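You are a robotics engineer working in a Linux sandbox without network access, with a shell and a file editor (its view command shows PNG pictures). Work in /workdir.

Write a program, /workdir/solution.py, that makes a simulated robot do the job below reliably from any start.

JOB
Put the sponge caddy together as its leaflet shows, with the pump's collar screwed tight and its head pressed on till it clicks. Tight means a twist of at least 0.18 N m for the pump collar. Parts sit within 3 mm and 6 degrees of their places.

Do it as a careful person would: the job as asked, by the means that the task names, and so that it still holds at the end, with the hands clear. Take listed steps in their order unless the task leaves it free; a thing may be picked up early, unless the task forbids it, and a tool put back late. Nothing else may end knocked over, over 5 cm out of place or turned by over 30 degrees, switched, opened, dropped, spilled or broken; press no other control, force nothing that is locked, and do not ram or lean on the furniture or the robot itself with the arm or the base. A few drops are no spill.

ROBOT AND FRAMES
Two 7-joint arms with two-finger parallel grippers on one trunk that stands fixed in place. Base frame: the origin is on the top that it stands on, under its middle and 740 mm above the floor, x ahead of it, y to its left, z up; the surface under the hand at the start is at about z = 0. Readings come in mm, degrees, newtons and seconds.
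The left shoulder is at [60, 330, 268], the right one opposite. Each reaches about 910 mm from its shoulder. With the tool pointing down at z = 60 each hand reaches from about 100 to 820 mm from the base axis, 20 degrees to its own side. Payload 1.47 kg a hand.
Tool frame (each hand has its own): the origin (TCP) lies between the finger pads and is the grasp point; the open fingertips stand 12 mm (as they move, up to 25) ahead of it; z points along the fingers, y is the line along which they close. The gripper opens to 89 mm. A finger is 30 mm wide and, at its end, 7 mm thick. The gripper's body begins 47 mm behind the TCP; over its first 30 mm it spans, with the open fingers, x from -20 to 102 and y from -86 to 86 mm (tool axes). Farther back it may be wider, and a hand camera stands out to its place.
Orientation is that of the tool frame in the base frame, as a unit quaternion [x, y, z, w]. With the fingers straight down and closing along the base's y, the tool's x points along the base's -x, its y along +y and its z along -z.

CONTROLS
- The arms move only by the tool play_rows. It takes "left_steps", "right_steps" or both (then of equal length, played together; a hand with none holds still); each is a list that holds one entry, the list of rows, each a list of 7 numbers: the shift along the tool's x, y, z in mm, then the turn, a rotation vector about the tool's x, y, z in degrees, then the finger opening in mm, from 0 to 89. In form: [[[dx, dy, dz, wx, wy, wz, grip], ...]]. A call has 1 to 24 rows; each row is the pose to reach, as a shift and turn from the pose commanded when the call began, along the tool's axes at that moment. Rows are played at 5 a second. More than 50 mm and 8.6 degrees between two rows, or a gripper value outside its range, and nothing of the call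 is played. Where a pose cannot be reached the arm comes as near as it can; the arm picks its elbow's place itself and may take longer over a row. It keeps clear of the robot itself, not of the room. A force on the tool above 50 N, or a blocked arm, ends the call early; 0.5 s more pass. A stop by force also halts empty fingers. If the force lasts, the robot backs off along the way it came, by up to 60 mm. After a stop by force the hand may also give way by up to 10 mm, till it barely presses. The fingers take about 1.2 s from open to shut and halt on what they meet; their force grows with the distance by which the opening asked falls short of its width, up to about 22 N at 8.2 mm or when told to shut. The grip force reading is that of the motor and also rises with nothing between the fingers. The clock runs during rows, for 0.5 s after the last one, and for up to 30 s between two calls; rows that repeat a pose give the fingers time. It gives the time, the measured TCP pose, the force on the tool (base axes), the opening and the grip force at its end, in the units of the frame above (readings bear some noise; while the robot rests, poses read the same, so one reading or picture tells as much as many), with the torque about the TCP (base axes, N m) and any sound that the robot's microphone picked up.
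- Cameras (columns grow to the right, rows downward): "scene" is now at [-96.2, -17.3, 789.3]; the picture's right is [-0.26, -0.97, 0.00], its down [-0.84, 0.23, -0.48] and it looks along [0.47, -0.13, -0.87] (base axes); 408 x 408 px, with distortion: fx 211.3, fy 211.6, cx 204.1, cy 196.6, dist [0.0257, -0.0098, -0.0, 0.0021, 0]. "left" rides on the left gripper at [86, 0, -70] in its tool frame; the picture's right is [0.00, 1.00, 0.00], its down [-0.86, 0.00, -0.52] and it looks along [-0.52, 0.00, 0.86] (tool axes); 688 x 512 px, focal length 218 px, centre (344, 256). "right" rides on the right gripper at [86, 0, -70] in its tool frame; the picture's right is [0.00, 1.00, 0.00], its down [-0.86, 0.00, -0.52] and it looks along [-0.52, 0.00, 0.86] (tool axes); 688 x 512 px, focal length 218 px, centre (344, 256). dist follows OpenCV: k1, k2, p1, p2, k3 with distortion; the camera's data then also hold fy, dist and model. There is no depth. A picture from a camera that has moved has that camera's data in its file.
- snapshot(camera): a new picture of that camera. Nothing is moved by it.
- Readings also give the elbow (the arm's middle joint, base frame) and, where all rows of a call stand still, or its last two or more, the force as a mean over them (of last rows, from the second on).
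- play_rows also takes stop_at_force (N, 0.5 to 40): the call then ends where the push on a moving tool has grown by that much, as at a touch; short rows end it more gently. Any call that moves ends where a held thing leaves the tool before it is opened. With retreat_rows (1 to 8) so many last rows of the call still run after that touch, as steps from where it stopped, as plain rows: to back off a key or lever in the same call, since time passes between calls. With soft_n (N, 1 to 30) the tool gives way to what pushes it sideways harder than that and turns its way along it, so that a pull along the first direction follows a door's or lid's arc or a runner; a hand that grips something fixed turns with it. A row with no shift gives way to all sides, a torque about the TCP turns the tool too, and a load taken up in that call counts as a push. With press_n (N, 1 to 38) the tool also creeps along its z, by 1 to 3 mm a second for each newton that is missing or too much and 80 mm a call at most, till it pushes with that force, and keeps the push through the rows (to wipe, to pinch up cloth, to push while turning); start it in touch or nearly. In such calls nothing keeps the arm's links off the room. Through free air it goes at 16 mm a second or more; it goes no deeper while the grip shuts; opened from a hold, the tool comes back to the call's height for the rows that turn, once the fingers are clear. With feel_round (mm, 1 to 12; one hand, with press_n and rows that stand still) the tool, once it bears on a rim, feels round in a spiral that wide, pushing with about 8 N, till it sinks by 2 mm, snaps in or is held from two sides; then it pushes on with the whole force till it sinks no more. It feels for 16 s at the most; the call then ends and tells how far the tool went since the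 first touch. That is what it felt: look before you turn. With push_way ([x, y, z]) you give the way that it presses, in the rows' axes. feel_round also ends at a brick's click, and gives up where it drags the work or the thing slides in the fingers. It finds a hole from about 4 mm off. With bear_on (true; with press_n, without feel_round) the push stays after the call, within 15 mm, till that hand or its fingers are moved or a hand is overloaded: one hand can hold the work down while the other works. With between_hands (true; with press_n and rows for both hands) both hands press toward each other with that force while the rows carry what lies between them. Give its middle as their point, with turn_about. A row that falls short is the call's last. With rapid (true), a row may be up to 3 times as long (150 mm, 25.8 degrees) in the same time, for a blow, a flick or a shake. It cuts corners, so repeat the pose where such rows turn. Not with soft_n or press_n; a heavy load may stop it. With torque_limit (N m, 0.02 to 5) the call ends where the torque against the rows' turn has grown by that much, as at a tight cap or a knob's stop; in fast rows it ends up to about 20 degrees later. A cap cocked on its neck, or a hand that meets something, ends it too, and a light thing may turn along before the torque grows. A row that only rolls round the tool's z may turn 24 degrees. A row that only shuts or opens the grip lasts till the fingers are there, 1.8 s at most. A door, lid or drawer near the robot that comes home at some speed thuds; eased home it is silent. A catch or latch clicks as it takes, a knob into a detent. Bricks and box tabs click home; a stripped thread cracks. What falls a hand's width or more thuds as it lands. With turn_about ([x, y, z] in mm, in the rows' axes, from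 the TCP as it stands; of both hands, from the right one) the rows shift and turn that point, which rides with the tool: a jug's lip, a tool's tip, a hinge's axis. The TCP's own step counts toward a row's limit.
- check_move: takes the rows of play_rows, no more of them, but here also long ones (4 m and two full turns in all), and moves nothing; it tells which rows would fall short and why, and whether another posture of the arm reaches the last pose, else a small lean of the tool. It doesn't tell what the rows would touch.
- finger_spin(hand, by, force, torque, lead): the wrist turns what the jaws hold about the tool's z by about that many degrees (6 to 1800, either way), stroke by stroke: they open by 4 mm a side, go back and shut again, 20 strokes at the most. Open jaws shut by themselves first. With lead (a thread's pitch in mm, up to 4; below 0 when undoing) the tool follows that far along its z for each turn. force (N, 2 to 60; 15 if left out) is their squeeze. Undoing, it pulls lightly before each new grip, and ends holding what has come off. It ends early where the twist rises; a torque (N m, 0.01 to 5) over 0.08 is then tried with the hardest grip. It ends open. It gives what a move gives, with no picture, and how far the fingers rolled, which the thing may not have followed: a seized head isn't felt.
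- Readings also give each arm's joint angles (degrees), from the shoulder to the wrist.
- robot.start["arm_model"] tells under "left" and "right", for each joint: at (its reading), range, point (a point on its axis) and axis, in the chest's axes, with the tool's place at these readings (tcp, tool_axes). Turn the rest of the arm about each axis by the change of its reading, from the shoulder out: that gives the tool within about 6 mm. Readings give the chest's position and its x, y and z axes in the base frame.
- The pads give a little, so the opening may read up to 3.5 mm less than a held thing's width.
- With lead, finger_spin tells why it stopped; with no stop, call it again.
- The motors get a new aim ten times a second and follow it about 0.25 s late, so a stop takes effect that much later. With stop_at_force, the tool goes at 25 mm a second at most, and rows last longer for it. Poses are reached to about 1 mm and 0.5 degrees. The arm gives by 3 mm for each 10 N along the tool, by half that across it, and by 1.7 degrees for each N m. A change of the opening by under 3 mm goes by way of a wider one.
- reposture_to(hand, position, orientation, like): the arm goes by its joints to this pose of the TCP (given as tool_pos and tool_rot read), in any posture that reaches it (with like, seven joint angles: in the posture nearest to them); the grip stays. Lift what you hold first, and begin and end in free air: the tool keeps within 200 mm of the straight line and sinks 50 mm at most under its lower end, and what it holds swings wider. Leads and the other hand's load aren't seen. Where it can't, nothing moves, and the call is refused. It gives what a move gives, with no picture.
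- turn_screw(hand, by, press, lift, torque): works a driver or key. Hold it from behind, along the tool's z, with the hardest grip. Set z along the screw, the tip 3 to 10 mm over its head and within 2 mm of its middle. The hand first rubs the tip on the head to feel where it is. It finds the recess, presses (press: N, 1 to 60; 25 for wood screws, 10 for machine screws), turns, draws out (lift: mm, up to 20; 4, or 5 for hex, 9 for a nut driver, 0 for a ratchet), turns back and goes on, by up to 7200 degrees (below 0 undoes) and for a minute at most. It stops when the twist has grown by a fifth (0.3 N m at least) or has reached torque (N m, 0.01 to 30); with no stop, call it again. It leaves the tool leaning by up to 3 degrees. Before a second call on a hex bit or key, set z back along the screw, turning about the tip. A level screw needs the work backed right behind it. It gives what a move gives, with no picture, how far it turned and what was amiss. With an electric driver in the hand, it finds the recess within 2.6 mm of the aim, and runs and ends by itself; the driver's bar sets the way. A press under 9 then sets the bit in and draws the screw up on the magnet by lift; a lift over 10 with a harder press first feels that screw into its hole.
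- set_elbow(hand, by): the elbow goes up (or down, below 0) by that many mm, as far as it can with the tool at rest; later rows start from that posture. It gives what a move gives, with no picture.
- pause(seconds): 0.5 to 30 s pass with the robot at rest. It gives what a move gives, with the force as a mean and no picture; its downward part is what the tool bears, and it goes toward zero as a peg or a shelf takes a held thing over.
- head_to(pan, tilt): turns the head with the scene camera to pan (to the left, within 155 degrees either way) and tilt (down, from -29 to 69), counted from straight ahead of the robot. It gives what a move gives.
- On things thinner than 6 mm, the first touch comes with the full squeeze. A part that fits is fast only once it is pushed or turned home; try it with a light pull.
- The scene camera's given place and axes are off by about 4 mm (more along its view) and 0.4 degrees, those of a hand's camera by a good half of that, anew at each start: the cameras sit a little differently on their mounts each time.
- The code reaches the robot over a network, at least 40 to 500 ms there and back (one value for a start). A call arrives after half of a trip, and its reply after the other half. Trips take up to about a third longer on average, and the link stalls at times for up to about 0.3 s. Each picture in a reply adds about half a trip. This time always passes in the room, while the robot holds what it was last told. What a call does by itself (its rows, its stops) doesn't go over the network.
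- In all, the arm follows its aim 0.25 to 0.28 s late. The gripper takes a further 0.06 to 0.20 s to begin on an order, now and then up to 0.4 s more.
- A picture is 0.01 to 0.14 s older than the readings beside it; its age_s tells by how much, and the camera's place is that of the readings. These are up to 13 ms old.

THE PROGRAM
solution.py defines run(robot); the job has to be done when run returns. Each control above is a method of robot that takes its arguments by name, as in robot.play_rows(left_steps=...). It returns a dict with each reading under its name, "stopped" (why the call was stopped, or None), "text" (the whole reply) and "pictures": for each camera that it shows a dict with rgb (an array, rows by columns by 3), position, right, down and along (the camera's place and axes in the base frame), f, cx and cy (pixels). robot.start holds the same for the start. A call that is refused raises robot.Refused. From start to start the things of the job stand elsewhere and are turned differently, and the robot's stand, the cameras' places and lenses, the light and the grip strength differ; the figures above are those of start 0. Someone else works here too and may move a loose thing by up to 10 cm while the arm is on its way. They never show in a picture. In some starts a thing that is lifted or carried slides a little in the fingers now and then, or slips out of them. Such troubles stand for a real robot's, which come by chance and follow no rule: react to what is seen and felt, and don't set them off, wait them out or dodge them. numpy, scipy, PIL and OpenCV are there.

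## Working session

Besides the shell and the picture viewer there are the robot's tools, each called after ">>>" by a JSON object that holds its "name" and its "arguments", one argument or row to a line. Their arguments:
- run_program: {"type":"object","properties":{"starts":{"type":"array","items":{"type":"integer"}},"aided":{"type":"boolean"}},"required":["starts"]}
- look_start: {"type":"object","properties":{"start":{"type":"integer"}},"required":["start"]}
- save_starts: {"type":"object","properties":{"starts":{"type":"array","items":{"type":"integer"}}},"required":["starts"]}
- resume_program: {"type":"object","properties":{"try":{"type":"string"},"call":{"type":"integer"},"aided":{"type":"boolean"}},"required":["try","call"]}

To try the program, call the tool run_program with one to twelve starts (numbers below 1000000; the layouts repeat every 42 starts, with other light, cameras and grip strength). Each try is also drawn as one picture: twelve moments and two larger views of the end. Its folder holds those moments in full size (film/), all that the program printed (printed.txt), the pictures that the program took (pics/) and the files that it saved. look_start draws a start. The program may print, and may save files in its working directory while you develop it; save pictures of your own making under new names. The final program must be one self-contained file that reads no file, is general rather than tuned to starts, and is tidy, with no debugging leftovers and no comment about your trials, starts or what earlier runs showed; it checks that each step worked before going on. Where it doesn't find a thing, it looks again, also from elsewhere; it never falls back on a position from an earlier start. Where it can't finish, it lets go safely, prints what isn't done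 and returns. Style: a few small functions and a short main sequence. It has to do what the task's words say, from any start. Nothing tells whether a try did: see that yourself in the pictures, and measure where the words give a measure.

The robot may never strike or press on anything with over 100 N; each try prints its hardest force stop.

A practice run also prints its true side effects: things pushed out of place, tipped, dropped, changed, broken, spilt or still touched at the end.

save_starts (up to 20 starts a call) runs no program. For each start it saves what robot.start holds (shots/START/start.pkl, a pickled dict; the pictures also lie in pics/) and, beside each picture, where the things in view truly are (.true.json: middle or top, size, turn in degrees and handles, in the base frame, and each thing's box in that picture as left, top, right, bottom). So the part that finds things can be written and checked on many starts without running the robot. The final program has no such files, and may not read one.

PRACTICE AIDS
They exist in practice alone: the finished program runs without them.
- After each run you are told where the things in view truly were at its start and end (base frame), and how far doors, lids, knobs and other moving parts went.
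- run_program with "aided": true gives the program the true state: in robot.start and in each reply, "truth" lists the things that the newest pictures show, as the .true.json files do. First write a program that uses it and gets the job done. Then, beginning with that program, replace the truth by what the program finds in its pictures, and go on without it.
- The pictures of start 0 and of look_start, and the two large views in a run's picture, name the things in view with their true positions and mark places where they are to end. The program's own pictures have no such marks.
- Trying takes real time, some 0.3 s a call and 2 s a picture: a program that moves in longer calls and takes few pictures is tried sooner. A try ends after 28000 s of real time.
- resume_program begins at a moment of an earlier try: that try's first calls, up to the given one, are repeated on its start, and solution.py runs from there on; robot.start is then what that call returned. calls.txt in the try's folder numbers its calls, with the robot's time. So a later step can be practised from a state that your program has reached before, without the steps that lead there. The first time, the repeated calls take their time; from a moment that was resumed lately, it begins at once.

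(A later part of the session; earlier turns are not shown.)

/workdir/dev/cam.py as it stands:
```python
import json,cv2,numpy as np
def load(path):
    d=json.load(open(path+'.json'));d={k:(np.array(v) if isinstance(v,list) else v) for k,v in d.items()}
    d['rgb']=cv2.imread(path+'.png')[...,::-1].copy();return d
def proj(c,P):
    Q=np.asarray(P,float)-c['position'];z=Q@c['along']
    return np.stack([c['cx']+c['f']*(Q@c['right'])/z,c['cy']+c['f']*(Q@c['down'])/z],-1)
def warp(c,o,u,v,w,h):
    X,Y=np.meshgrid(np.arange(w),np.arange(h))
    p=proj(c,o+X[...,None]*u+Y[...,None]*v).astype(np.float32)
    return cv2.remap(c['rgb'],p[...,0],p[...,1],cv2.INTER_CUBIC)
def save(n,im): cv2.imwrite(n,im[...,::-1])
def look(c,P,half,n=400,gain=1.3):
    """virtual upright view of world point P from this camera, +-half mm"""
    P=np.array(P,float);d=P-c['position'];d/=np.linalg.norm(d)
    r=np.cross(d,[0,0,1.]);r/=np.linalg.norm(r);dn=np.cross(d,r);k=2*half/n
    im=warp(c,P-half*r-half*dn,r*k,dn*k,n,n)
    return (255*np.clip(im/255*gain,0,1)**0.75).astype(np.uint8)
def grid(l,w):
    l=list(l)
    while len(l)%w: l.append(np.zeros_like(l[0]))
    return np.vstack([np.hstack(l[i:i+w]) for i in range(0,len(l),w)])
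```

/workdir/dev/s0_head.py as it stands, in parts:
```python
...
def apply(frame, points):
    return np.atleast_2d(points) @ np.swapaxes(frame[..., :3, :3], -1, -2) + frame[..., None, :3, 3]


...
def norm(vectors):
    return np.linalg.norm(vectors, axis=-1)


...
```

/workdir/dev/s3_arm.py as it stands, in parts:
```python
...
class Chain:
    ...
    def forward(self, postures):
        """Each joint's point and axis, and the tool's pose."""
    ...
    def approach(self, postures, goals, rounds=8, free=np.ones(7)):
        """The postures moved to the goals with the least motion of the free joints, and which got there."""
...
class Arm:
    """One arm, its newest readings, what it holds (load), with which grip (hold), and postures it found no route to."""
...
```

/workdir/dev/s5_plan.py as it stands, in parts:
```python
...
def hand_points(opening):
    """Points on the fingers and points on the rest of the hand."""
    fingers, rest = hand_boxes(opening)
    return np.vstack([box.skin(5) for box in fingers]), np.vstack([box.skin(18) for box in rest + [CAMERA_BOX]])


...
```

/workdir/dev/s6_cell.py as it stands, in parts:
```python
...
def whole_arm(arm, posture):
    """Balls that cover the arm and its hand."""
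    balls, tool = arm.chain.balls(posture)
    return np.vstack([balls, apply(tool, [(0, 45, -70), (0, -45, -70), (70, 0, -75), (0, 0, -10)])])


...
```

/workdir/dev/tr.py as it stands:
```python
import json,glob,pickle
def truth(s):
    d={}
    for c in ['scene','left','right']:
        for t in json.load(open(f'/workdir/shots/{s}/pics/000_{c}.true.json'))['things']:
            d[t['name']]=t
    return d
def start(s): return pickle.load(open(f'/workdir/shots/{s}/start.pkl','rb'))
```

```bash
cd /workdir/runs; sed -n 41,75p 036_start111/printed.txt | cut -c1-170; grep -n 'checkpoint' 036_start111/printed.txt | head -5;  awk '$1>=95 && $1<=150' 036_start111/trace.txt | cut -c1-250
```

```text
===== fit the grid
checkpoint 3 call 94
plan grid  right grip 0.5 cost 1.4 (0, [-13, 5, 0, 150, 0, 25, -18], 0) (0, [32, 5, 0, 143, 0, 32, -58], 0)
[25]  track grid worth 0.95 [0.65] score 0.73 [-0.1  0.   0. ] [ 0.  -0.   0.3] 
gripped grid 23.9 [0.5 0.3 0. ]
[26]  track base worth 0.56 [0.63] score 0.56 [ 0.5  0.4 -0. ] [-0. -0. -0.] 
[27]  track grid worth 0.73 [0.53 0.43 0.35] score 0.45 [-0.2  0.2  0.1] [-0.  -0.5 -0.3] 
[28]  track base worth 0.58 [0.55 0.45] score 0.51 [ 0.1 -0.1 -0. ] [ 0. -0. -0.] 
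[29]  track grid worth 0.72 [0.56 0.46] score 0.49 [-0.3  0.1 -0. ] [ 0.   0.7 -0.1] 
[30]  track base worth 0.59 [0.57 0.45] score 0.43 [-0.1 -0.1 -0. ] [-0. -0.  0.] 
[31]  track grid worth 0.73 [0.6] score 0.43 [-0.7 -0.1  0.4] [ 0.1  0.6 -0.2] 
insert grid [ 0.6  0.9 27.5] [-0.3  0.  -0.9] True 
felt [-0.6 -0.8 18.9] [ 0.  -0.7  0.4]  stopped in r
[32]  track base worth 0.62 [0.6] score 0.55 [-0.2 -0.  -0. ] [-0.  -0.   0.1] 
[33]  track grid worth 0.64 [0.48 0.49 0.38] score 0.52 [-0.8 -0.5 -3.6] [0.7 6.3 0.8] 
insert grid [-0.8 -0.6 21.9] [-1.1 -0.3 -0.8] True 
felt [-0.5 -3.2  8.6] [0.8 0.1 0.5]  stopped in r
[34]  track base worth 0.61 [0.6] score 0.56 [ 0.   0.2 -0. ] [-0. -0. -0.] 
[35]  track grid worth 0.58 [0.4  0.43 0.4 ] score 0.43 [0.6 0.5 0.9] [ 0.5 -1.5  1.5] 
insert grid [ 0.1 -3.   7.3] [ 0.1  0.3 -1.3] True 
[36]  track base worth 0.78 [0.56 0.41] score 0.56 [ 0.1  0.1 -0. ] [ 0. -0. -0.] 
[37]  track grid worth 0.72 [0.35 0.35 0.36] score 0.74 [1.7 0.3 5.3] [0.7 2.5 1.4] 
[38]  track base worth 2.58 [0.52 0.41 0.38] score 0.66 [-0.1  0.  -0. ] [ 0. -0.  0.] 
[39]  track grid worth 1.95 [0.34 0.38 0.32] score 0.63 [ 0.9 -0.1  3.1] [0.8 6.4 0.2] 
the grid does not sit right; trying again
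plan grid  left grip 0.0 cost 1.5 (6, [54, 33, 0, 100, -6, 52, -121], 0) (0, [53, 29, 0, 107, 0, 44, -127], 0)
[40]  track grid worth 0.66 [0.38 0.37 0.46] score 0.64 [ 5.3  2.5 -4.1] [ 3.8 -3.2 -2. ] 
plan grid  left grip 0.0 cost 1.2 (11, [56, 34, 0, 98, -11, 54, -118], 0) (0, [53, 29, 0, 107, 0, 44, -127], 0)
[41]  track grid worth 0.44 [0.51 0.37 0.36] score 0.61 [0.3 0.5 0.1] [0.2 0.  0.2] 
the fingers met something at the grid; trying again
plan grid  left grip 0.0 cost 1.4 (11, [56, 34, 0, 98, -11, 55, -118], 0) (0, [53, 29, 0, 107, 0, 44, -127], 0)
[42]  track grid worth 0.44 [0.5  0.35 0.36] score 0.62 [ 0.  -0.1 -0. ] [-0.4  0.1 -0.1] 
the fingers met something at the grid; trying again
plan grid  left grip 0.0 cost 1.3 (11, [56, 34, 0, 98, -11, 54, -119], 0) (0, [53, 29, 0, 107, 0, 44, -127], 0)
[43]  track grid worth 0.45 [0.5  0.39 0.36] score 0.62 [-0.1 -0.1 -0. ] [ 0.1  0.  -0.3] 
17:checkpoint 1 call 56
21:checkpoint 2 call 56
42:checkpoint 3 call 94
113:checkpoint 4 call 177
153:checkpoint 5 call 237
95 r play  1 [0.0, 0.0, 0.0, 0.0, 0.0, 0.0, 34.0] -> [346.7, -380.6, 537.4] F [-0.3, 0.2, -0.6] T [0.0, 0.02, 0.01] w 34.0 {"right joints allow a turn about the tool's z of": '[190.0, -190.0]'}
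96 l repo  1 [] -> [246.1, 551.7, 538.7] F [-0.5, 0.1, 0.3] T [0.01, -0.01, 0.01] w 26.2 
97 l play  3 [0.5, -0.0, 0.5, 0.0, -0.1, -0.2, 26.0] -> [246.2, 552.6, 537.5] F [0.3, -0.7, -0.3] T [0.01, -0.01, -0.02] w 26.2 {"left joints allow a turn about the tool's z of": '[190.0, -190.0]'}
98 r repo  1 [] -> [418.8, -414.9, 102.1] F [-0.6, 0.6, -1.0] T [0.03, -0.01, -0.02] w 34.0 
99 r play  3 [-0.4, -0.4, -0.2, 0.1, -0.0, 0.0, 34.0] -> [417.6, -414.5, 102.2] F [-0.7, 0.6, 0.3] T [0.03, -0.03, 0.01] w 34.0 {"right joints allow a turn about the tool's z of": '[190.0, -160.0]'}
101 r play  3 [0.1, -0.0, 35.0, 0.0, -0.0, -0.3, 34.0] -> [417.5, -413.9, 67.9] F [0.3, -0.3, -0.2] T [0.02, -0.02, 0.0] w 34.0 {"right joints allow a turn about the tool's z of": '[190.0, -150.0]'}
102 r play {'stop_at_force': 5} 10 [0.2, 0.2, 35.2, 0.0, 0.0, -0.1, 34.0] -> [417.2, -413.6, 32.5] F [-0.6, -0.4, -0.1] T [-0.04, -0.02, -0.02] w 34.0 {"right joints allow a turn about the tool's z of": '[190.0, -160.0]'}
103 r play  1 [0.0, 0.0, 0.0, 0.0, 0.0, -0.0, 0.0] -> [417.3, -413.5, 32.6] F [0.5, 0.3, 0.0] T [0.0, 0.03, -0.01] w 23.9 {"right joints allow a turn about the tool's z of": '[190.0, -160.0]'}
104 r play  9 [-0.4, -1.0, -120.2, 0.1, 0.0, -0.1, 0.0] -> [418.1, -413.3, 152.9] F [-0.9, 0.1, -0.6] T [-0.03, 0.0, 0.01] w 23.9 {"right joints allow a turn about the tool's z of": '[200.0, -160.0]'}
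105 r repo  1 [] -> [398.5, -114.4, 155.1] F [0.2, -0.3, 0.2] T [0.03, 0.0, 0.02] w 23.9 
106 r play  4 [-0.3, 1.0, 44.8, 0.2, -0.1, 0.1, 0.0] -> [400.5, -116.7, 109.7] F [-0.6, 0.4, 0.2] T [0.0, 0.01, -0.03] w 23.9 {"right joints allow a turn about the tool's z of": '[230.0, -110.0]'}
108 r play {'stop_at_force': 5} 8 [1.8, -0.4, 19.0, -0.3, 0.6, 0.2, 0.0] -> [400.6, -113.5, 91.4] F [0.4, -0.1, -0.5] T [0.0, 0.01, -0.01] w 23.9 {"right joints allow a turn about the tool's z of": '[230.0, -110.0]'}
110 r play  3 [-0.2, -0.1, 0.2, -0.0, -0.7, 0.2, 0.0] -> [400.7, -113.3, 91.3] F [-0.2, -0.8, -1.0] T [-0.01, 0.01, 0.0] w 23.9 {"right joints allow a turn about the tool's z of": '[230.0, -110.0]'}
111 r play {'stop_at_force': 4} 12 [-0.3, -0.2, 37.0, 0.1, 0.0, -0.0, 0.0] -> [400.7, -113.2, 86.5] F [-0.3, 0.0, -0.9] T [-0.01, 0.0, -0.02] w 23.9 {'stopped': "stopped in row 3 (right hand): the force on the tool changed by as much as was asked; th
113 r play {'press_n': 5, 'feel_round': 2} 1 [0.0, 0.0, -0.0, 0.0, -0.0, -0.0, 0.0] -> [399.5, -114.9, 77.9] F [0.0, -0.7, 0.4] T [0.01, 0.02, -0.03] w 23.9 {'stopped': 'stopped in row 1 (right hand): it sank and bears again, or is held from two side
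114 r play {'stop_at_force': 4} 8 [-1.7, 0.1, 23.6, 0.0, -0.0, -0.0, 0.0] -> [399.6, -114.4, 77.3] F [-1.1, -0.3, -0.8] T [0.02, 0.0, 0.02] w 23.9 {'stopped': "stopped in row 2 (right hand): the force on the tool changed by as much as was asked; the 
116 r play {'press_n': 5, 'feel_round': 3.5} 1 [-0.0, 0.0, 0.0, 0.0, -0.0, -0.0, 0.0] -> [399.9, -117.0, 64.0] F [0.8, 0.1, 0.5] T [-0.05, -0.01, 0.0] w 23.9 {'stopped': 'stopped in row 1 (right hand): it sank and bears again, or is held from two sid
117 r play {'stop_at_force': 4} 6 [-1.1, 0.0, 13.4, 0.0, -0.0, -0.0, 0.0] -> [400.0, -117.2, 63.6] F [0.1, 0.3, -1.3] T [-0.03, 0.0, 0.0] w 23.9 {'stopped': "stopped in row 2 (right hand): the force on the tool changed by as much as was asked; the co
119 r play  1 [-0.0, 0.0, 0.0, 0.0, -0.0, -0.0, 34.0] -> [400.1, -117.0, 63.6] F [-0.3, 0.2, -0.2] T [-0.04, -0.02, 0.01] w 34.4 {"right joints allow a turn about the tool's z of": '[240.0, -110.0]'}
120 r play  7 [0.1, 0.1, -70.0, 0.0, -0.0, -0.0, 34.0] -> [399.9, -123.0, 133.2] F [-1.0, 0.2, 0.4] T [0.01, 0.01, -0.01] w 34.4 {"right joints allow a turn about the tool's z of": '[240.0, -110.0]'}
122 r repo  1 [] -> [380.3, -82.2, 187.6] F [0.3, -0.2, -0.2] T [0.0, -0.03, -0.03] w 34.4 
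123 r play  3 [0.1, -0.3, 0.3, 0.1, 0.1, -0.2, 34.0] -> [380.1, -82.1, 187.3] F [1.2, -0.7, 0.0] T [0.02, 0.0, -0.02] w 34.4 {"right joints allow a turn about the tool's z of": '[170.0, -180.0]'}
124 r play  1 [0.0, 0.0, 0.0, -0.0, -0.0, -0.0, 89.0] -> [380.1, -82.1, 187.2] F [-0.2, 0.6, -0.5] T [-0.01, 0.01, -0.01] w 88.8 {"right joints allow a turn about the tool's z of": '[170.0, -180.0]'}
126 r play  5 [-0.2, 80.0, -0.2, -0.1, -0.1, 0.2, 89.0] -> [420.1, -150.0, 186.0] F [0.5, -1.3, 0.6] T [0.02, 0.0, 0.0] w 88.8 {"right joints allow a turn about the tool's z of": '[180.0, -170.0]'}
128 l play  1 [0.0, 0.0, 0.0, 0.0, 0.0, 0.0, 22.0] -> [246.2, 552.6, 537.4] F [0.1, 0.3, -0.2] T [0.01, 0.03, -0.01] w 21.3 {"left joints allow a turn about the tool's z of": '[190.0, -190.0]'}
129 r repo  1 [] -> [345.5, -380.6, 538.3] F [0.5, 0.6, 0.8] T [0.0, -0.07, -0.02] w 88.8 
130 r play  3 [0.3, -0.2, 0.1, -0.1, -0.3, -0.2, 89.0] -> [345.6, -380.7, 538.4] F [0.7, -0.2, 0.3] T [-0.01, 0.0, -0.01] w 88.8 {"right joints allow a turn about the tool's z of": '[190.0, -190.0]'}
131 l repo  1 [] -> [398.0, -126.8, 130.6] F [-0.1, -0.1, 0.3] T [-0.01, -0.01, -0.01] w 21.3 
132 l play  3 [-0.5, 0.3, -0.0, 0.2, -0.1, 0.1, 22.0] -> [399.7, -126.0, 130.9] F [-0.1, -0.4, 0.3] T [-0.03, 0.01, -0.02] w 21.3 {"left joints allow a turn about the tool's z of": '[60.0, -330.0]'}
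134 l repo  1 [] -> [397.6, -130.9, 125.1] F [-0.8, -1.2, -0.6] T [-0.01, -0.03, 0.03] w 21.3 
135 l play  3 [0.1, -0.0, -0.3, -0.0, -0.2, 0.1, 22.0] -> [397.4, -131.1, 126.5] F [-0.6, -0.4, 0.3] T [0.03, -0.03, 0.0] w 21.3 {"left joints allow a turn about the tool's z of": '[60.0, -330.0]'}
137 l play  3 [-0.4, 0.2, 35.3, -0.2, 0.0, -0.1, 22.0] -> [400.2, -123.5, 91.7] F [-0.2, -0.3, -0.3] T [0.0, 0.01, 0.03] w 21.3 {"left joints allow a turn about the tool's z of": '[70.0, -330.0]'}
138 l play {'stop_at_force': 5} 10 [-0.1, -0.4, 35.1, 0.1, 0.0, -0.1, 22.0] -> [403.2, -119.4, 60.5] F [-1.0, -0.3, 1.4] T [0.04, 0.0, 0.01] w 21.3 {'stopped': "stopped in row 9 (left hand): the force on the tool changed by as much as was asked; the 
139 l play  5 [0.5, 0.7, -66.2, 0.2, 0.0, -0.1, 22.0] -> [397.5, -129.6, 125.4] F [-0.3, 0.8, 0.7] T [0.0, -0.04, 0.02] w 21.3 {"left joints allow a turn about the tool's z of": '[60.0, -330.0]'}
140 l repo  1 [] -> [398.2, -131.1, 125.1] F [0.0, 0.0, 0.3] T [0.01, -0.03, 0.01] w 21.3 
141 l play  3 [0.3, 0.3, -0.4, -0.1, 0.2, -0.0, 22.0] -> [397.6, -130.7, 126.2] F [0.0, -0.1, -1.1] T [0.0, -0.01, -0.02] w 21.3 {"left joints allow a turn about the tool's z of": '[60.0, -330.0]'}
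143 l play  3 [-0.3, 0.3, 35.3, 0.4, -0.0, 0.0, 22.0] -> [400.9, -123.7, 92.2] F [0.4, -0.3, 1.2] T [0.05, 0.02, 0.02] w 21.3 {"left joints allow a turn about the tool's z of": '[60.0, -330.0]'}
144 l play {'stop_at_force': 5} 10 [0.0, -0.2, 35.3, -0.0, -0.1, 0.0, 22.0] -> [402.4, -118.8, 60.7] F [0.0, 0.5, 0.7] T [0.0, 0.01, -0.02] w 21.3 {'stopped': "stopped in row 9 (left hand): the force on the tool changed by as much as was asked; the c
145 l play  5 [0.0, 0.1, -66.0, 0.0, -0.4, 0.0, 22.0] -> [397.1, -130.0, 125.3] F [0.4, 0.4, -0.1] T [0.01, 0.0, -0.02] w 21.3 {"left joints allow a turn about the tool's z of": '[60.0, -330.0]'}
146 l repo  1 [] -> [397.6, -130.0, 125.4] F [-0.5, -1.4, -0.2] T [-0.01, 0.03, -0.01] w 21.3 
147 l play  3 [-0.5, -0.2, -0.1, -0.1, 0.1, 0.1, 22.0] -> [398.5, -130.4, 125.2] F [-0.3, -0.3, -0.5] T [0.0, -0.02, 0.02] w 21.3 {"left joints allow a turn about the tool's z of": '[60.0, -330.0]'}
149 l play  3 [0.3, -0.1, 34.9, -0.1, 0.0, 0.3, 22.0] -> [399.7, -124.3, 92.1] F [1.3, 1.4, 0.2] T [-0.03, 0.01, -0.01] w 21.3 {"left joints allow a turn about the tool's z of": '[60.0, -330.0]'}
150 l play {'stop_at_force': 5} 10 [-0.3, -0.1, 35.3, 0.1, -0.1, 0.1, 22.0] -> [403.5, -118.5, 60.7] F [0.0, 0.1, 1.5] T [0.02, 0.0, 0.05] w 21.3 {'stopped': "stopped in row 9 (left hand): the force on the tool changed by as much as was asked; the co
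```

```bash
cd /workdir/runs; sed -n 236,265p 036_start108/printed.txt | cut -c1-200; awk '$1>=408 && $1<=450' 036_start108/trace.txt | cut -c1-330
```

```text
===== fit the brush
checkpoint 11 call 426
plan brush  left grip 0.5 cost 1.3 (15, [77, 22, 0, 120, 12, 24, -28], 0) (15, [59, 50, 0, 71, 2, 44, -7], 0)
   refused [-51. -21.   1.  84.  -0. 117.   0.] [ 77.  12.  -1. 122.  10.  32. -27.] t found no way there; nothing moved
   refused [ 11.  -4.   2. 103.   5.  75. -13.] [ 77.  12.  -1. 122.  10.  32. -27.] t found no way there; nothing moved
   refused [ 44.   4.   1. 113.   7.  53. -20.] [ 77.  12.  -1. 122.  10.  32. -27.] t found no way there; nothing moved
   refused [ 59.   8.   1. 117.   8.  43. -23.] [ 77.  12.  -1. 122.  10.  32. -27.] t found no way there; nothing moved
   refused [ 67.  10.   1. 120.   8.  38. -24.] [ 77.  12.  -1. 122.  10.  32. -27.] t found no way there; nothing moved
the left hand did not get where it should: out of reach; trying again
plan brush  left grip 0.5 cost 1.1 (15, [77, 22, 0, 120, 12, 24, -28], 0) (15, [59, 50, 0, 71, 2, 44, -7], 0)
   refused [ 70.  11.   4. 122.   7.  32. -25.] [ 77.  12.  -1. 122.  10.  32. -27.] t found no way there; nothing moved
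the left hand did not get where it should: out of reach; trying again
plan brush  left grip 0.5 cost 1.4 (15, [76, 23, 0, 118, 18, 28, -49], 0) (15, [60, 50, 0, 71, -4, 44, 13], 0)
   refused [ 70.  11.   4. 122.   7.  32. -25.] [ 76.  13.  -2. 119.  16.  36. -47.] t found no way there; nothing moved
   refused [ 70.  11.   4. 122.   7.  32. -25.] [ 73.  12.   1. 121.  11.  34. -36.] t found no way there; nothing moved
   refused [ 70.  11.   4. 122.   7.  32. -25.] [ 74.  13.   0. 120.  13.  35. -41.] t found no way there; nothing moved
   refused [ 70.  11.   4. 122.   7.  32. -25.] [ 72.  12.   2. 121.  10.  34. -33.] t found no way there; nothing moved
   refused [ 70.  11.   4. 122.   7.  32. -25.] [ 71.  12.   3. 122.   9.  33. -29.] t found no way there; nothing moved
   refused [ 70.  11.   4. 122.   7.  32. -25.] [ 71.  12.   4. 122.   8.  33. -27.] t found no way there; nothing moved
the left arm finds no way to its next posture; trying again
plan brush  left grip 0.5 cost 1.3 (15, [77, 22, 0, 120, 12, 24, -28], 0) (15, [60, 50, 0, 71, -4, 44, 13], 0)
   refused [ 70.  11.   4. 122.   7.  32. -25.] [ 77.  12.  -1. 122.  10.  32. -27.] t found no way there; nothing moved
the left hand did not get where it should: out of reach; trying again
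plan brush  left grip 0.5 cost 1.9 (15, [75, 24, 0, 115, 22, 33, 113], 0) (15, [61, 51, 0, 68, -9, 47, -148], 0)
[106]  track brush worth 1.00 [0.62] score 0.67 [-0.2  0.9 -0. ] [-0. -0.  0.] 
gripped brush 31.4 [-0.6 -0.1  1.3]
the left hand did not get where it should: out of reach; trying again
the left hand did not get where it should: out of reach; trying again
the left hand did not get where it should: out of reach; trying again
STEP FAILED brush the left hand did not get where it should: out of reach
408 l play  3 [-0.1, -0.4, -0.3, 0.3, -0.0, -0.2, 38.4] -> [246.2, 551.3, 538.7] F [0.2, 0.7, -0.2] T [-0.02, 0.01, 0.02] w 38.3 {"left joints allow a turn about the tool's z of": '[190.0, -190.0]'}
409 r repo  1 [] -> [417.5, -71.0, 122.8] F [0.9, -0.8, -0.3] T [-0.03, 0.0, 0.01] w 46.0 
410 r play  3 [0.2, 0.4, -0.6, -0.1, 0.0, 0.2, 46.0] -> [418.4, -71.9, 124.4] F [0.3, -0.4, 0.5] T [0.02, 0.0, 0.02] w 46.0 {"right joints allow a turn about the tool's z of": '[180.0, -170.0]'}
411 r play  1 [0.0, -0.0, 0.0, 0.0, -0.0, -0.0, 64.0] -> [418.4, -71.9, 124.3] F [-0.4, 0.3, -0.1] T [0.01, 0.03, -0.02] w 64.1 {"right joints allow a turn about the tool's z of": '[180.0, -170.0]'}
413 r play  3 [-0.9, 0.2, 35.2, 0.0, -0.0, -0.2, 64.0] -> [424.3, -66.0, 92.2] F [0.4, -0.7, 0.5] T [0.01, 0.01, -0.02] w 64.1 {"right joints allow a turn about the tool's z of": '[180.0, -170.0]'}
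414 r play {'stop_at_force': 5} 10 [-0.7, 0.6, 37.4, -0.1, 0.0, 0.1, 64.0] -> [431.4, -60.8, 53.5] F [-0.5, 0.4, 0.1] T [0.0, 0.02, -0.03] w 64.1 {"right joints allow a turn about the tool's z of": '[230.0, -220.0]'}
415 r play  1 [0.0, -0.0, -0.0, 0.0, 0.0, -0.0, 0.0] -> [431.4, -60.8, 53.7] F [-0.7, 0.5, 0.8] T [-0.01, -0.01, -0.01] w 51.9 {"right joints allow a turn about the tool's z of": '[230.0, -220.0]'}
416 r play  10 [35.1, 0.0, -130.5, -0.0, -0.0, 0.3, 0.0] -> [429.3, -61.4, 189.1] F [-0.3, 0.4, -0.8] T [-0.01, -0.01, 0.02] w 51.9 {"right joints allow a turn about the tool's z of": '[190.0, -170.0]'}
417 r repo  1 [] -> [434.8, -300.9, 189.6] F [0.4, 0.4, 0.0] T [0.03, 0.01, 0.02] w 51.9 
418 r play  5 [-19.3, 0.1, 72.9, -0.2, 0.0, -0.3, 0.0] -> [434.3, -301.0, 113.8] F [0.5, 0.1, -0.1] T [0.04, 0.01, -0.01] w 51.9 {"right joints allow a turn about the tool's z of": '[320.0, -20.0]'}
420 r play {'stop_at_force': 5} 8 [-6.8, -0.3, 21.1, 0.1, 0.6, -0.1, 0.0] -> [433.9, -302.5, 91.9] F [0.8, -0.3, 0.5] T [-0.06, -0.04, 0.04] w 51.9 {"right joints allow a turn about the tool's z of": '[330.0, -20.0]'}
422 r play  3 [-0.1, 0.1, -0.1, 0.2, 0.1, -0.0, 0.0] -> [435.1, -301.5, 92.0] F [0.2, 0.1, -0.6] T [-0.01, 0.01, 0.01] w 51.9 {"right joints allow a turn about the tool's z of": '[330.0, -20.0]'}
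423 r play {'stop_at_force': 4} 11 [-9.6, -0.1, 33.5, -0.0, -0.1, -0.0, 0.0] -> [435.7, -301.3, 61.8] F [-1.1, -0.8, 1.7] T [-0.03, 0.02, 0.01] w 51.9 {'stopped': "stopped in row 10 (right hand): the force on the tool changed by as much as was asked; the commanded pose now lies on the row's line, as far along as the tool got", "
424 r play  1 [-0.0, -0.0, 0.0, -0.0, 0.0, -0.0, 64.0] -> [435.8, -301.3, 61.8] F [0.5, -0.5, -0.5] T [0.01, -0.02, -0.01] w 64.5 {"right joints allow a turn about the tool's z of": '[330.0, -20.0]'}
425 r play  7 [-0.1, 0.0, -70.0, -0.0, 0.0, -0.0, 64.0] -> [450.9, -312.9, 130.0] F [-0.9, -0.3, -0.8] T [0.01, -0.01, -0.01] w 64.5 {"right joints allow a turn about the tool's z of": '[320.0, -20.0]'}
427 r repo  1 [] -> [246.6, -551.9, 537.9] F [0.5, -0.1, -0.2] T [0.0, 0.02, 0.03] w 64.5 
428 r play  3 [0.1, 0.1, 0.0, 0.1, -0.3, -0.1, 64.0] -> [246.4, -552.3, 537.3] F [-0.7, -0.4, 0.0] T [0.02, -0.01, 0.03] w 64.5 {"right joints allow a turn about the tool's z of": '[190.0, -190.0]'}
428 l repo  1 [] -> [246.2, 551.3, 538.7] F [0.2, 0.7, -0.2] T [-0.02, 0.01, 0.02] w 38.3 {"left joints allow a turn about the tool's z of": '[190.0, -190.0]'}
429 l repo  1 [] -> [528.8, 205.6, 355.9] F [0.2, 0.3, -0.2] T [0.03, -0.01, 0.04] w 38.3 
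429 l repo  1 [] -> [528.8, 205.6, 355.9] F [0.2, 0.3, -0.2] T [0.03, -0.01, 0.04] w 38.3 
430 l repo  1 [] -> [428.5, -54.1, 247.3] F [-0.2, -0.3, 0.2] T [0.0, 0.0, -0.01] w 38.3 
430 l repo  1 [] -> [428.5, -54.1, 247.3] F [-0.2, -0.3, 0.2] T [0.0, 0.0, -0.01] w 38.3 
431 l repo  1 [] -> [318.7, -146.4, 192.8] F [-0.4, -0.7, -0.4] T [-0.03, 0.0, -0.02] w 38.3 
431 l repo  1 [] -> [318.7, -146.4, 192.8] F [-0.4, -0.7, -0.4] T [-0.03, 0.0, -0.02] w 38.3 
432 l repo  1 [] -> [253.3, -178.6, 166.1] F [0.1, 0.4, -0.3] T [0.0, -0.02, 0.02] w 38.3 
432 l repo  1 [] -> [253.3, -178.6, 166.1] F [0.1, 0.4, -0.3] T [0.0, -0.02, 0.02] w 38.3 
433 l play  5 [11.3, 69.8, 29.7, -1.2, 1.1, 8.8, 38.4] -> [195.7, -197.8, 144.5] F [0.6, -0.7, -0.1] T [0.01, -0.03, 0.0] w 38.3 {'left hand out of reach, approached as far as the arm can': 'row 3 (row 3: the arm would meet the other arm; short by 11.0 mm and 1.0 degrees)', "left joints allow a turn about the tool's z of": '[0.0
433 l repo  1 [] -> [195.7, -197.8, 144.5] F [0.6, -0.7, -0.1] T [0.01, -0.03, 0.0] w 38.3 {'left hand out of reach, approached as far as the arm can': 'row 3 (row 3: the arm would meet the other arm; short by 11.0 mm and 1.0 degrees)', "left joints allow a turn about the tool's z of": '[0.0, -210.0]'}
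434 l play  3 [3.5, 11.0, 4.3, -0.5, -0.1, 1.2, 38.4] -> [195.8, -197.8, 144.6] F [0.3, -0.2, -0.1] T [0.01, -0.01, 0.03] w 38.3 {'left hand out of reach, approached as far as the arm can': 'row 1 (row 1: the arm would meet the other arm; short by 13.0 mm and 1.0 degrees)', "left joints allow a turn about the tool's z of": '[0.0
434 l repo  1 [] -> [195.8, -197.8, 144.6] F [0.3, -0.2, -0.1] T [0.01, -0.01, 0.03] w 38.3 {'left hand out of reach, approached as far as the arm can': 'row 1 (row 1: the arm would meet the other arm; short by 13.0 mm and 1.0 degrees)', "left joints allow a turn about the tool's z of": '[0.0, -210.0]'}
434 l repo  1 [] -> [195.8, -197.8, 144.6] F [0.3, -0.2, -0.1] T [0.01, -0.01, 0.03] w 38.3 {'left hand out of reach, approached as far as the arm can': 'row 1 (row 1: the arm would meet the other arm; short by 13.0 mm and 1.0 degrees)', "left joints allow a turn about the tool's z of": '[0.0, -210.0]'}
434 l repo  1 [] -> [195.8, -197.8, 144.6] F [0.3, -0.2, -0.1] T [0.01, -0.01, 0.03] w 38.3 {'left hand out of reach, approached as far as the arm can': 'row 1 (row 1: the arm would meet the other arm; short by 13.0 mm and 1.0 degrees)', "left joints allow a turn about the tool's z of": '[0.0, -210.0]'}
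434 l repo  1 [] -> [195.8, -197.8, 144.6] F [0.3, -0.2, -0.1] T [0.01, -0.01, 0.03] w 38.3 {'left hand out of reach, approached as far as the arm can': 'row 1 (row 1: the arm would meet the other arm; short by 13.0 mm and 1.0 degrees)', "left joints allow a turn about the tool's z of": '[0.0, -210.0]'}
434 l repo  1 [] -> [195.8, -197.8, 144.6] F [0.3, -0.2, -0.1] T [0.01, -0.01, 0.03] w 38.3 {'left hand out of reach, approached as far as the arm can': 'row 1 (row 1: the arm would meet the other arm; short by 13.0 mm and 1.0 degrees)', "left joints allow a turn about the tool's z of": '[0.0, -210.0]'}
434 l repo  1 [] -> [195.8, -197.8, 144.6] F [0.3, -0.2, -0.1] T [0.01, -0.01, 0.03] w 38.3 {'left hand out of reach, approached as far as the arm can': 'row 1 (row 1: the arm would meet the other arm; short by 13.0 mm and 1.0 degrees)', "left joints allow a turn about the tool's z of": '[0.0, -210.0]'}
434 l repo  1 [] -> [195.8, -197.8, 144.6] F [0.3, -0.2, -0.1] T [0.01, -0.01, 0.03] w 38.3 {'left hand out of reach, approached as far as the arm can': 'row 1 (row 1: the arm would meet the other arm; short by 13.0 mm and 1.0 degrees)', "left joints allow a turn about the tool's z of": '[0.0, -210.0]'}
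435 l play  3 [3.5, 11.1, 4.4, -0.5, -0.1, 1.2, 38.4] -> [195.8, -197.8, 144.6] F [-0.3, 0.5, 0.1] T [0.0, 0.01, -0.02] w 38.3 {'left hand out of reach, approached as far as the arm can': 'row 1 (row 1: the arm would meet the other arm; short by 13.0 mm and 1.0 degrees)', "left joints allow a turn about the tool's z of": '[0.0, 
436 l play  1 [-0.0, -0.0, -0.0, -0.0, 0.0, -0.0, 37.0] -> [195.8, -197.8, 144.5] F [0.7, 0.1, 0.2] T [0.0, 0.0, 0.04] w 37.0 {"left joints allow a turn about the tool's z of": '[0.0, -210.0]'}
437 l repo  1 [] -> [194.1, -204.7, 141.1] F [-0.2, -0.1, -0.3] T [-0.03, -0.02, 0.0] w 37.0 
438 l play  3 [-0.3, 0.3, -0.1, 0.1, -0.2, -0.2, 37.0] -> [193.7, -205.7, 141.0] F [-0.1, 0.5, -0.9] T [0.0, -0.05, -0.04] w 37.0 {"left joints allow a turn about the tool's z of": '[150.0, -60.0]'}
440 l play  3 [0.8, -0.6, 34.7, -0.1, -0.0, 0.1, 37.0] -> [189.1, -213.1, 107.1] F [-0.1, 0.6, -0.5] T [0.03, -0.01, 0.0] w 37.0 {"left joints allow a turn about the tool's z of": '[160.0, -70.0]'}
441 l play {'stop_at_force': 5} 9 [0.3, -0.3, 34.8, 0.0, 0.1, 0.1, 37.0] -> [183.4, -217.1, 73.2] F [-0.1, -0.5, 0.1] T [-0.02, -0.02, 0.02] w 37.0 {"left joints allow a turn about the tool's z of": '[340.0, -70.0]'}
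442 l play  1 [0.0, 0.0, 0.0, 0.0, 0.0, 0.0, 0.0] -> [183.6, -217.3, 73.7] F [-0.6, -0.1, 1.3] T [0.03, -0.02, 0.0] w 31.4 {"left joints allow a turn about the tool's z of": '[340.0, -70.0]'}
443 l play  13 [-47.8, 0.2, -173.9, 0.1, -0.1, 0.4, 0.0] -> [183.3, -219.1, 142.3] F [0.5, 0.5, -0.8] T [0.04, 0.0, 0.0] w 31.4 {'left hand out of reach, approached as far as the arm can': 'row 6 (row 6: the arm would meet the other arm; short by 16.0 mm and 0.0 degrees)', "left joints allow a turn about the tool's z of": '[10.0
444 l play  2 [-7.9, 0.0, -28.9, -0.0, -0.0, 0.0, 0.0] -> [183.2, -219.0, 142.0] F [-0.1, 0.1, -0.2] T [-0.02, 0.0, -0.02] w 31.4 {'left hand out of reach, approached as far as the arm can': 'row 1 (row 1: the arm would meet the other arm; short by 15.0 mm and 0.0 degrees)', "left joints allow a turn about the tool's z of": '[10
445 l play  3 [-11.9, 0.0, -43.4, -0.0, -0.0, 0.0, 0.0] -> [183.2, -219.0, 142.0] F [1.1, 0.9, -0.8] T [0.01, -0.01, -0.02] w 31.4 {'left hand out of reach, approached as far as the arm can': 'row 1 (row 1: the arm would meet the other arm; short by 15.0 mm and 0.0 degrees)', "left joints allow a turn about the tool's z of": '[1
446 l play  2 [-7.9, 0.0, -28.9, -0.0, -0.0, 0.0, 0.0] -> [183.2, -219.0, 142.0] F [0.5, -0.3, -0.4] T [0.01, -0.02, 0.03] w 31.4 {'left hand out of reach, approached as far as the arm can': 'row 1 (row 1: the arm would meet the other arm; short by 15.0 mm and 0.0 degrees)', "left joints allow a turn about the tool's z of": '[10
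447 l play {'stop_at_force': 3} 24 [31.0, -0.1, 113.3, -0.0, -0.0, 0.0, 0.0] -> [182.1, -218.2, 73.8] F [-1.1, 0.7, 1.9] T [0.03, -0.01, 0.01] w 31.4 {'stopped': "stopped in row 16 (left hand): the force on the tool changed by as much as was asked; the commanded pose now lies on the row's line, as far along as the tool got", "le
448 l play  1 [-0.0, -0.0, -0.0, -0.0, -0.0, 0.0, 37.0] -> [182.1, -218.2, 73.7] F [0.3, -0.4, 0.9] T [0.0, 0.01, -0.01] w 36.7 {"left joints allow a turn about the tool's z of": '[340.0, -70.0]'}
449 l play  7 [0.0, -0.0, -69.9, -0.0, -0.0, 0.0, 37.0] -> [191.8, -204.6, 140.0] F [0.4, 0.0, 0.5] T [0.04, 0.0, -0.01] w 36.7 {"left joints allow a turn about the tool's z of": '[150.0, -60.0]'}
450 r play  1 [0.0, 0.0, 0.0, -0.0, -0.0, -0.0, 26.0] -> [246.4, -552.3, 537.2] F [0.4, 0.2, 0.1] T [0.03, -0.03, -0.01] w 26.6 {"right joints allow a turn about the tool's z of": '[190.0, -190.0]'}
```

```bash
cd /workdir/runs; for d in 029_* 031_* 032_* 036_*; do echo "$d: $(grep -E '^(insert|felt|stopped before)' $d/printed.txt | awk '{ if ($1=="felt") printf " F"; else if ($1=="stopped") printf " SB"; else { s=$0; sub(/\] \[.*/,"",s); sub(/.*\[/,"",s); n=split(s,a," "); if ($2!=last) printf " | %s",$2; last=$2; if ($2=="pan") printf " (%s)", s; else printf " (%s,%s,%.0f)",a[1],a[2],a[3] } }' | tr -s ' ')"; done | cut -c1-700; grep -m3 'stop_at_force.*stopped' 036_start111/trace.txt | cut -c100-500
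```

```text
029_start100:  | brush (-0.,0.,0) | pan ( 0.8 0.3 -0.2) SB SB | grid (-1.3,0.8,-5) (0.6,0.6,0) | divider (-0.5,-0.2,6) F (-0.6,-0.3,6) F (-0.3,-0.1,6) | flask (0.3,1.5,26) F (0.3,0.1,0) | pump (0.2,-1.5,0) | collar (0.6,1.,6) | head (3.2,-2.1,1) | pot (-0.5,0.4,-1) | brush (0.3,0.,-1) | rail (0.8,0.3,0)
029_start101: 
029_start102:  | pan ( 1.1 0.2 -0. ) | grid (0.1,-0.7,0) | divider (1.7,-0.4,1) | flask (-0.1,0.5,-0) | pump (0.8,-0.9,0) | collar (0.9,-0.,6) F (-0.3,-0.5,0) | brush (-0.3,-0.7,0) | head (2.2,-2.1,2) | pot (-0.6,0.3,1) | brush (1.,-1.,-1) | rail (-0.6,0.2,-0)
029_start103:  | pot (0.9,-1.1,0) | pan ( 1.1 -1.5 0.1) | grid (0.4,0.3,0) | divider (0.4,0.3,-0) | flask (0.3,-0.2,-0) | pump (0.2,0.,-0) | collar (0.,0.1,1) | brush (-0.9,0.2,0) | head (4.2,1.6,2) | pot (0.6,-0.1,23) F (-0.2,0.1,-1) | brush (0.6,-0.3,-0) | rail (-0.2,-0.7,0)
031_start101: 
031_start103:  | pot (-0.6,-0.6,-0) | pan (-0.1 -1. 0.1) | grid (0.,-0.2,-0) | divider (0.6,0.,-0) | flask (-0.3,-0.1,0) | pump (-0.4,-0.2,-0) | collar (0.7,0.3,1) | brush (-0.5,-0.4,0) | head (2.,-2.3,0) | pot (0.9,-0.2,-1) | brush (0.1,-1.5,-1) | rail (-0.1,-0.6,1)
031_start104:  | flask (0.6,-0.1,0) | head (-0.1,0.,-0)
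031_start105:  | brush (-0.2,0.9,-0) | pan ( 0.4 -0.6 0.8) | grid (0.5,0.4,0) | divider (0.8,0.3,21) F (-0.3,-0.2,0) | flask (-0.5,-0.3,24) F (-0.1,-0.1,-0) | pump (0.1,1.,-0) | collar (0.7,0.2,6) | head (1.9,-2.5,0) | pot (-0.1,-0.2,0) | brush (0.4,-1.1,-0) | rail (0.7,-0.3,-0)
031_start106: 
031_start107: 
032_start101:  | pan ( 2.5 -0.8 0.2) | flask (0.7,-0.3,0) | pan (-0.9 0.1 1.3) | grid (0.4,0.,1) | pan ( 0.9 -0.2 -0.2) | grid (-1.,0.9,0) | divider (-0.8,-0.2,0) (-0.2,-0.1,4) (-0.2,-0.3,1)
032_start104:  | pan ( 0.7 0.2 -0.3) | flask (-0.4,-0.1,0) | pan ( 1.1 -1.5 -0.3) | grid (1.1,0.,0) | divider (-4.3,-14.7,8) F (-3.3,-13.8,8) F (0.2,0.2,-5) | flask (-0.7,-1.,-0) | pump (-0.3,0.4,-1) | collar (1.4,0.9,9) F (0.1,-0.,-0) | head (4.4,0.9,-0) | pot (0.1,0.4,-1) | brush (-0.,-0.5,-1) | rail (-0.1,-0.4,-0)
032_start106:  | collar (0.4,-0.7,0) | head (0.6,-0.4,-0) | pan (-0. 0. 0.9) | grid (-0.3,0.8,1) | divider (1.,0.8,0) | flask (0.1,0.3,24) F (-0.,0.1,-0) | pump (0.4,0.3,-1) | collar (-0.1,0.5,6) | head (2.1,-2.5,0) | pot (-0.,0.4,-0) | brush (0.4,-0.7,-0) | rail (0.3,-0.2,-0)
032_start107:  | pan (1.5 0.9 0.4) | brush (0.4,0.7,0) | pan ( 0.5 -0.2 0. ) | grid (0.2,-1.,1)
036_start108:  | base (0.9,-0.1,0) | pan (-0.6 0.8 0.1) | grid (0.7,0.7,0) | divider (0.9,-0.5,-1) | flask (0.1,0.5,0) | pump (0.4,0.8,0) | collar (0.2,-0.2,5) | head (1.9,-2.5,-0) | pot (0.6,0.9,-0) | rail (0.3,0.4,0)
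036_start109:  | flask (0.3,0.4,-1) | base (-0.4,-0.7,-1) | pan ( 0.8 -0.1 -0.8) ( 1.2 -0.2 0.1) | grid (0.2,-0.9,1) | flask (-0.4,0.9,1) | brush (-0.2,0.8,0) | pump (1.,-0.3,1) | collar (0.6,-0.9,5) | pot (0.6,0.7,-1) | brush (0.7,-1.3,-1) | rail (0.5,-0.2,5)
036_start110:  | base (1.,0.,0) | pan (-1.6 0.6 0.5) | grid (-0.4,0.1,-1) | divider (0.3,-0.4,-1) | flask (1.3,0.5,-0) | pump (-0.2,-1.8,-0) | brush (0.2,-0.5,0) | collar (-0.3,1.5,-0) (-0.5,0.8,5) | head (1.5,-3.,-0) | pot (1.,0.2,25) F (0.1,-0.2,-0) | brush (-0.2,-0.1,-1)
036_start111:  | pan (-0. -0.9 -1. ) ( 0.6 0.2 -0.6) | grid (0.6,0.9,28) F (-0.8,-0.6,22) F (0.1,-3.,7) | divider (-1.1,0.3,20) F (-2.1,-0.2,20) F (0.1,-0.,-1) | pot (0.5,0.1,24) F (0.5,-0.1,-1) | brush (-0.7,-0.9,-1) | rail (0.6,0.3,-0)
0.0, 0.1, 0.4] T [-0.03, 0.0, -0.03] w 2.9 {'stopped': "stopped in row 5 (left hand): the force on the tool changed by as much as was asked; the commanded pose now lies on the row's line, as far along as the tool got", "left joints allow a turn about the tool's z of": '[100.0, -320.0]', 'stopped in row 5 (left hand)': "the force on the tool changed by as much as was asked; the commanded pose now li
 F [-0.4, 0.8, 0.5] T [0.0, 0.0, 0.03] w 14.1 {'stopped': "stopped in row 24 (left hand): the force on the tool changed by as much as was asked; the commanded pose now lies on the row's line, as far along as the tool got", "left joints allow a turn about the tool's z of": '[270.0, -150.0]', 'stopped in row 24 (left hand)': "the force on the tool changed by as much as was asked; the commanded pose n
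 F [-0.3, 0.0, -0.9] T [-0.01, 0.0, -0.02] w 23.9 {'stopped': "stopped in row 3 (right hand): the force on the tool changed by as much as was asked; the commanded pose now lies on the row's line, as far along as the tool got", "right joints allow a turn about the tool's z of": '[230.0, -110.0]', 'stopped in row 3 (right hand)': "the force on the tool changed by as much as was asked; the commanded p
```

```bash
cd /workdir/dev; cat > t36.py <<'EOF'
from dv import *
st=pickle.load(open('/workdir/runs/036_start108/start.pkl','rb'))
class R: start=st
L,Rr=Arm(R,'left'),Arm(R,'right')
e=pickle.load(open('/workdir/runs/036_start108/e106.pkl','rb'))['before'];qr=e['postures']['right'][0];print(qr,e['postures']['left'][0])
ob=whole_arm(Rr,qr)
q2=e['postures']['left'][0];T=L.chain.forward(q2)[2];T2=T.copy();T2[:3,3]=(183.2,-219,142);q3=L.chain.approach(q2[None],T2[None])[0][0]
for q in (np.array([70,11,4,122,7,32,-25.]),q2,q3,np.array([77,12,-1,122,10,32,-27.])):
    b=whole_arm(L,q);d=norm(b[:,None]-ob);i,j=np.unravel_index(d.argmin(),d.shape);print(q.round(),i,j,d.min().round(),b[i].round(),ob[j].round(),d.min(1)[10:].round())
    T=L.chain.forward(q)[2];h=apply(T,np.vstack(hand_points(38)));d=norm(h[:,None]-ob);i,j=np.unravel_index(d.argmin(),d.shape);print('   hand',d.min().round(),np.vstack(hand_points(38))[i].round(),j, 'to column',norm((h-Rr.chain.shoulder)[:,:2]).min().round())
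print(ob[:5].round())
EOF
python t36.py; grep -h 'would meet' ../runs/0[23]*/trace.txt | grep -v "^4[34]" | cut -c1-300 | head
```

```text
[-49.4 -20.8  -0.5  83.9   0.1 117.2   0.1] [ 73.5  15.6  -1.  115.1  18.5  41.7 115.1]
[ 70.  11.   4. 122.   7.  32. -25.] 20 0 83.0 [ 199. -246.  242.] [ 125. -275.  268.] [316. 286. 262. 230. 191. 163. 145. 142. 114. 161.  83. 154.]
   hand 50.0 [116.  23. -85.] 0 to column 118.0
[ 74.  16.  -1. 115.  18.  42. 115.] 19 0 131.0 [ 167. -166.  209.] [ 125. -275.  268.] [296. 270. 250. 219. 172. 165. 148. 137. 143. 131. 197. 154.]
   hand 85.0 [-40. -24. -96.] 0 to column 155.0
[ 75.  17.  -1. 113.  18.  42. 117.] 19 0 116.0 [ 157. -179.  210.] [ 125. -275.  268.] [286. 258. 237. 204. 158. 149. 131. 120. 129. 116. 181. 143.]
   hand 69.0 [-40. -24. -96.] 0 to column 138.0
[ 77.  12.  -1. 122.  10.  32. -27.] 20 0 68.0 [ 177. -251.  232.] [ 125. -275.  268.] [305. 274. 250. 217. 180. 147. 130. 127. 112. 147.  68. 150.]
   hand 28.0 [ 101.   23. -100.] 0 to column 95.0
[[ 125. -275.  268.]
 [ 106. -253.  343.]
 [  79. -244.  408.]
 [   9. -271.  474.]
 [  43. -272.  561.]]
73 r play  4 [-1.9, -2.2, 47.2, -0.1, -0.1, -0.3, 0.0] -> [231.4, -364.8, 104.3] F [-0.2, 0.1, -0.6] T [0.01, 0.03, -0.01] w 14.2 {'right hand out of reach, approached as far as the arm can': "row 1 (row 1: the arm would meet the robot's body; short by 19.0 mm and 0.0 degrees)", "right joints allow 
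68 r play  18 [0.1, 0.2, -255.5, -0.1, -0.2, 0.1, 0.0] -> [232.7, -389.9, 124.1] F [-0.8, -0.5, -0.3] T [0.03, -0.05, 0.02] w 2.8 {'right hand out of reach, approached as far as the arm can': "row 7 (row 7: the arm would meet the robot's body; short by 6.0 mm and 0.0 degrees)", "right joints allow a
47 l play  4 [36.8, -6.6, 13.0, 0.0, -0.2, 6.8, 89.0] -> [239.0, -198.8, 193.5] F [-0.2, 0.7, -1.1] T [0.0, -0.04, -0.01] w 88.8 {'left hand out of reach, approached as far as the arm can': 'row 2 (row 2: the arm would meet the other arm; short by 10.0 mm and 2.0 degrees)', "left joints allow a turn
47 l repo  1 [] -> [239.0, -198.8, 193.5] F [-0.2, 0.7, -1.1] T [0.0, -0.04, -0.01] w 88.8 {'left hand out of reach, approached as far as the arm can': 'row 2 (row 2: the arm would meet the other arm; short by 10.0 mm and 2.0 degrees)', "left joints allow a turn about the tool's z of": '[80.0, -280.
47 l repo  1 [] -> [239.0, -198.8, 193.5] F [-0.2, 0.7, -1.1] T [0.0, -0.04, -0.01] w 88.8 {'left hand out of reach, approached as far as the arm can': 'row 2 (row 2: the arm would meet the other arm; short by 10.0 mm and 2.0 degrees)', "left joints allow a turn about the tool's z of": '[80.0, -280.
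47 l repo  1 [] -> [239.0, -198.8, 193.5] F [-0.2, 0.7, -1.1] T [0.0, -0.04, -0.01] w 88.8 {'left hand out of reach, approached as far as the arm can': 'row 2 (row 2: the arm would meet the other arm; short by 10.0 mm and 2.0 degrees)', "left joints allow a turn about the tool's z of": '[80.0, -280.
47 l repo  1 [] -> [239.0, -198.8, 193.5] F [-0.2, 0.7, -1.1] T [0.0, -0.04, -0.01] w 88.8 {'left hand out of reach, approached as far as the arm can': 'row 2 (row 2: the arm would meet the other arm; short by 10.0 mm and 2.0 degrees)', "left joints allow a turn about the tool's z of": '[80.0, -280.
47 l repo  1 [] -> [239.0, -198.8, 193.5] F [-0.2, 0.7, -1.1] T [0.0, -0.04, -0.01] w 88.8 {'left hand out of reach, approached as far as the arm can': 'row 2 (row 2: the arm would meet the other arm; short by 10.0 mm and 2.0 degrees)', "left joints allow a turn about the tool's z of": '[80.0, -280.
47 l repo  1 [] -> [239.0, -198.8, 193.5] F [-0.2, 0.7, -1.1] T [0.0, -0.04, -0.01] w 88.8 {'left hand out of reach, approached as far as the arm can': 'row 2 (row 2: the arm would meet the other arm; short by 10.0 mm and 2.0 degrees)', "left joints allow a turn about the tool's z of": '[80.0, -280.
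47 l repo  1 [] -> [239.0, -198.8, 193.5] F [-0.2, 0.7, -1.1] T [0.0, -0.04, -0.01] w 88.8 {'left hand out of reach, approached as far as the arm can': 'row 2 (row 2: the arm would meet the other arm; short by 10.0 mm and 2.0 degrees)', "left joints allow a turn about the tool's z of": '[80.0, -280.
```

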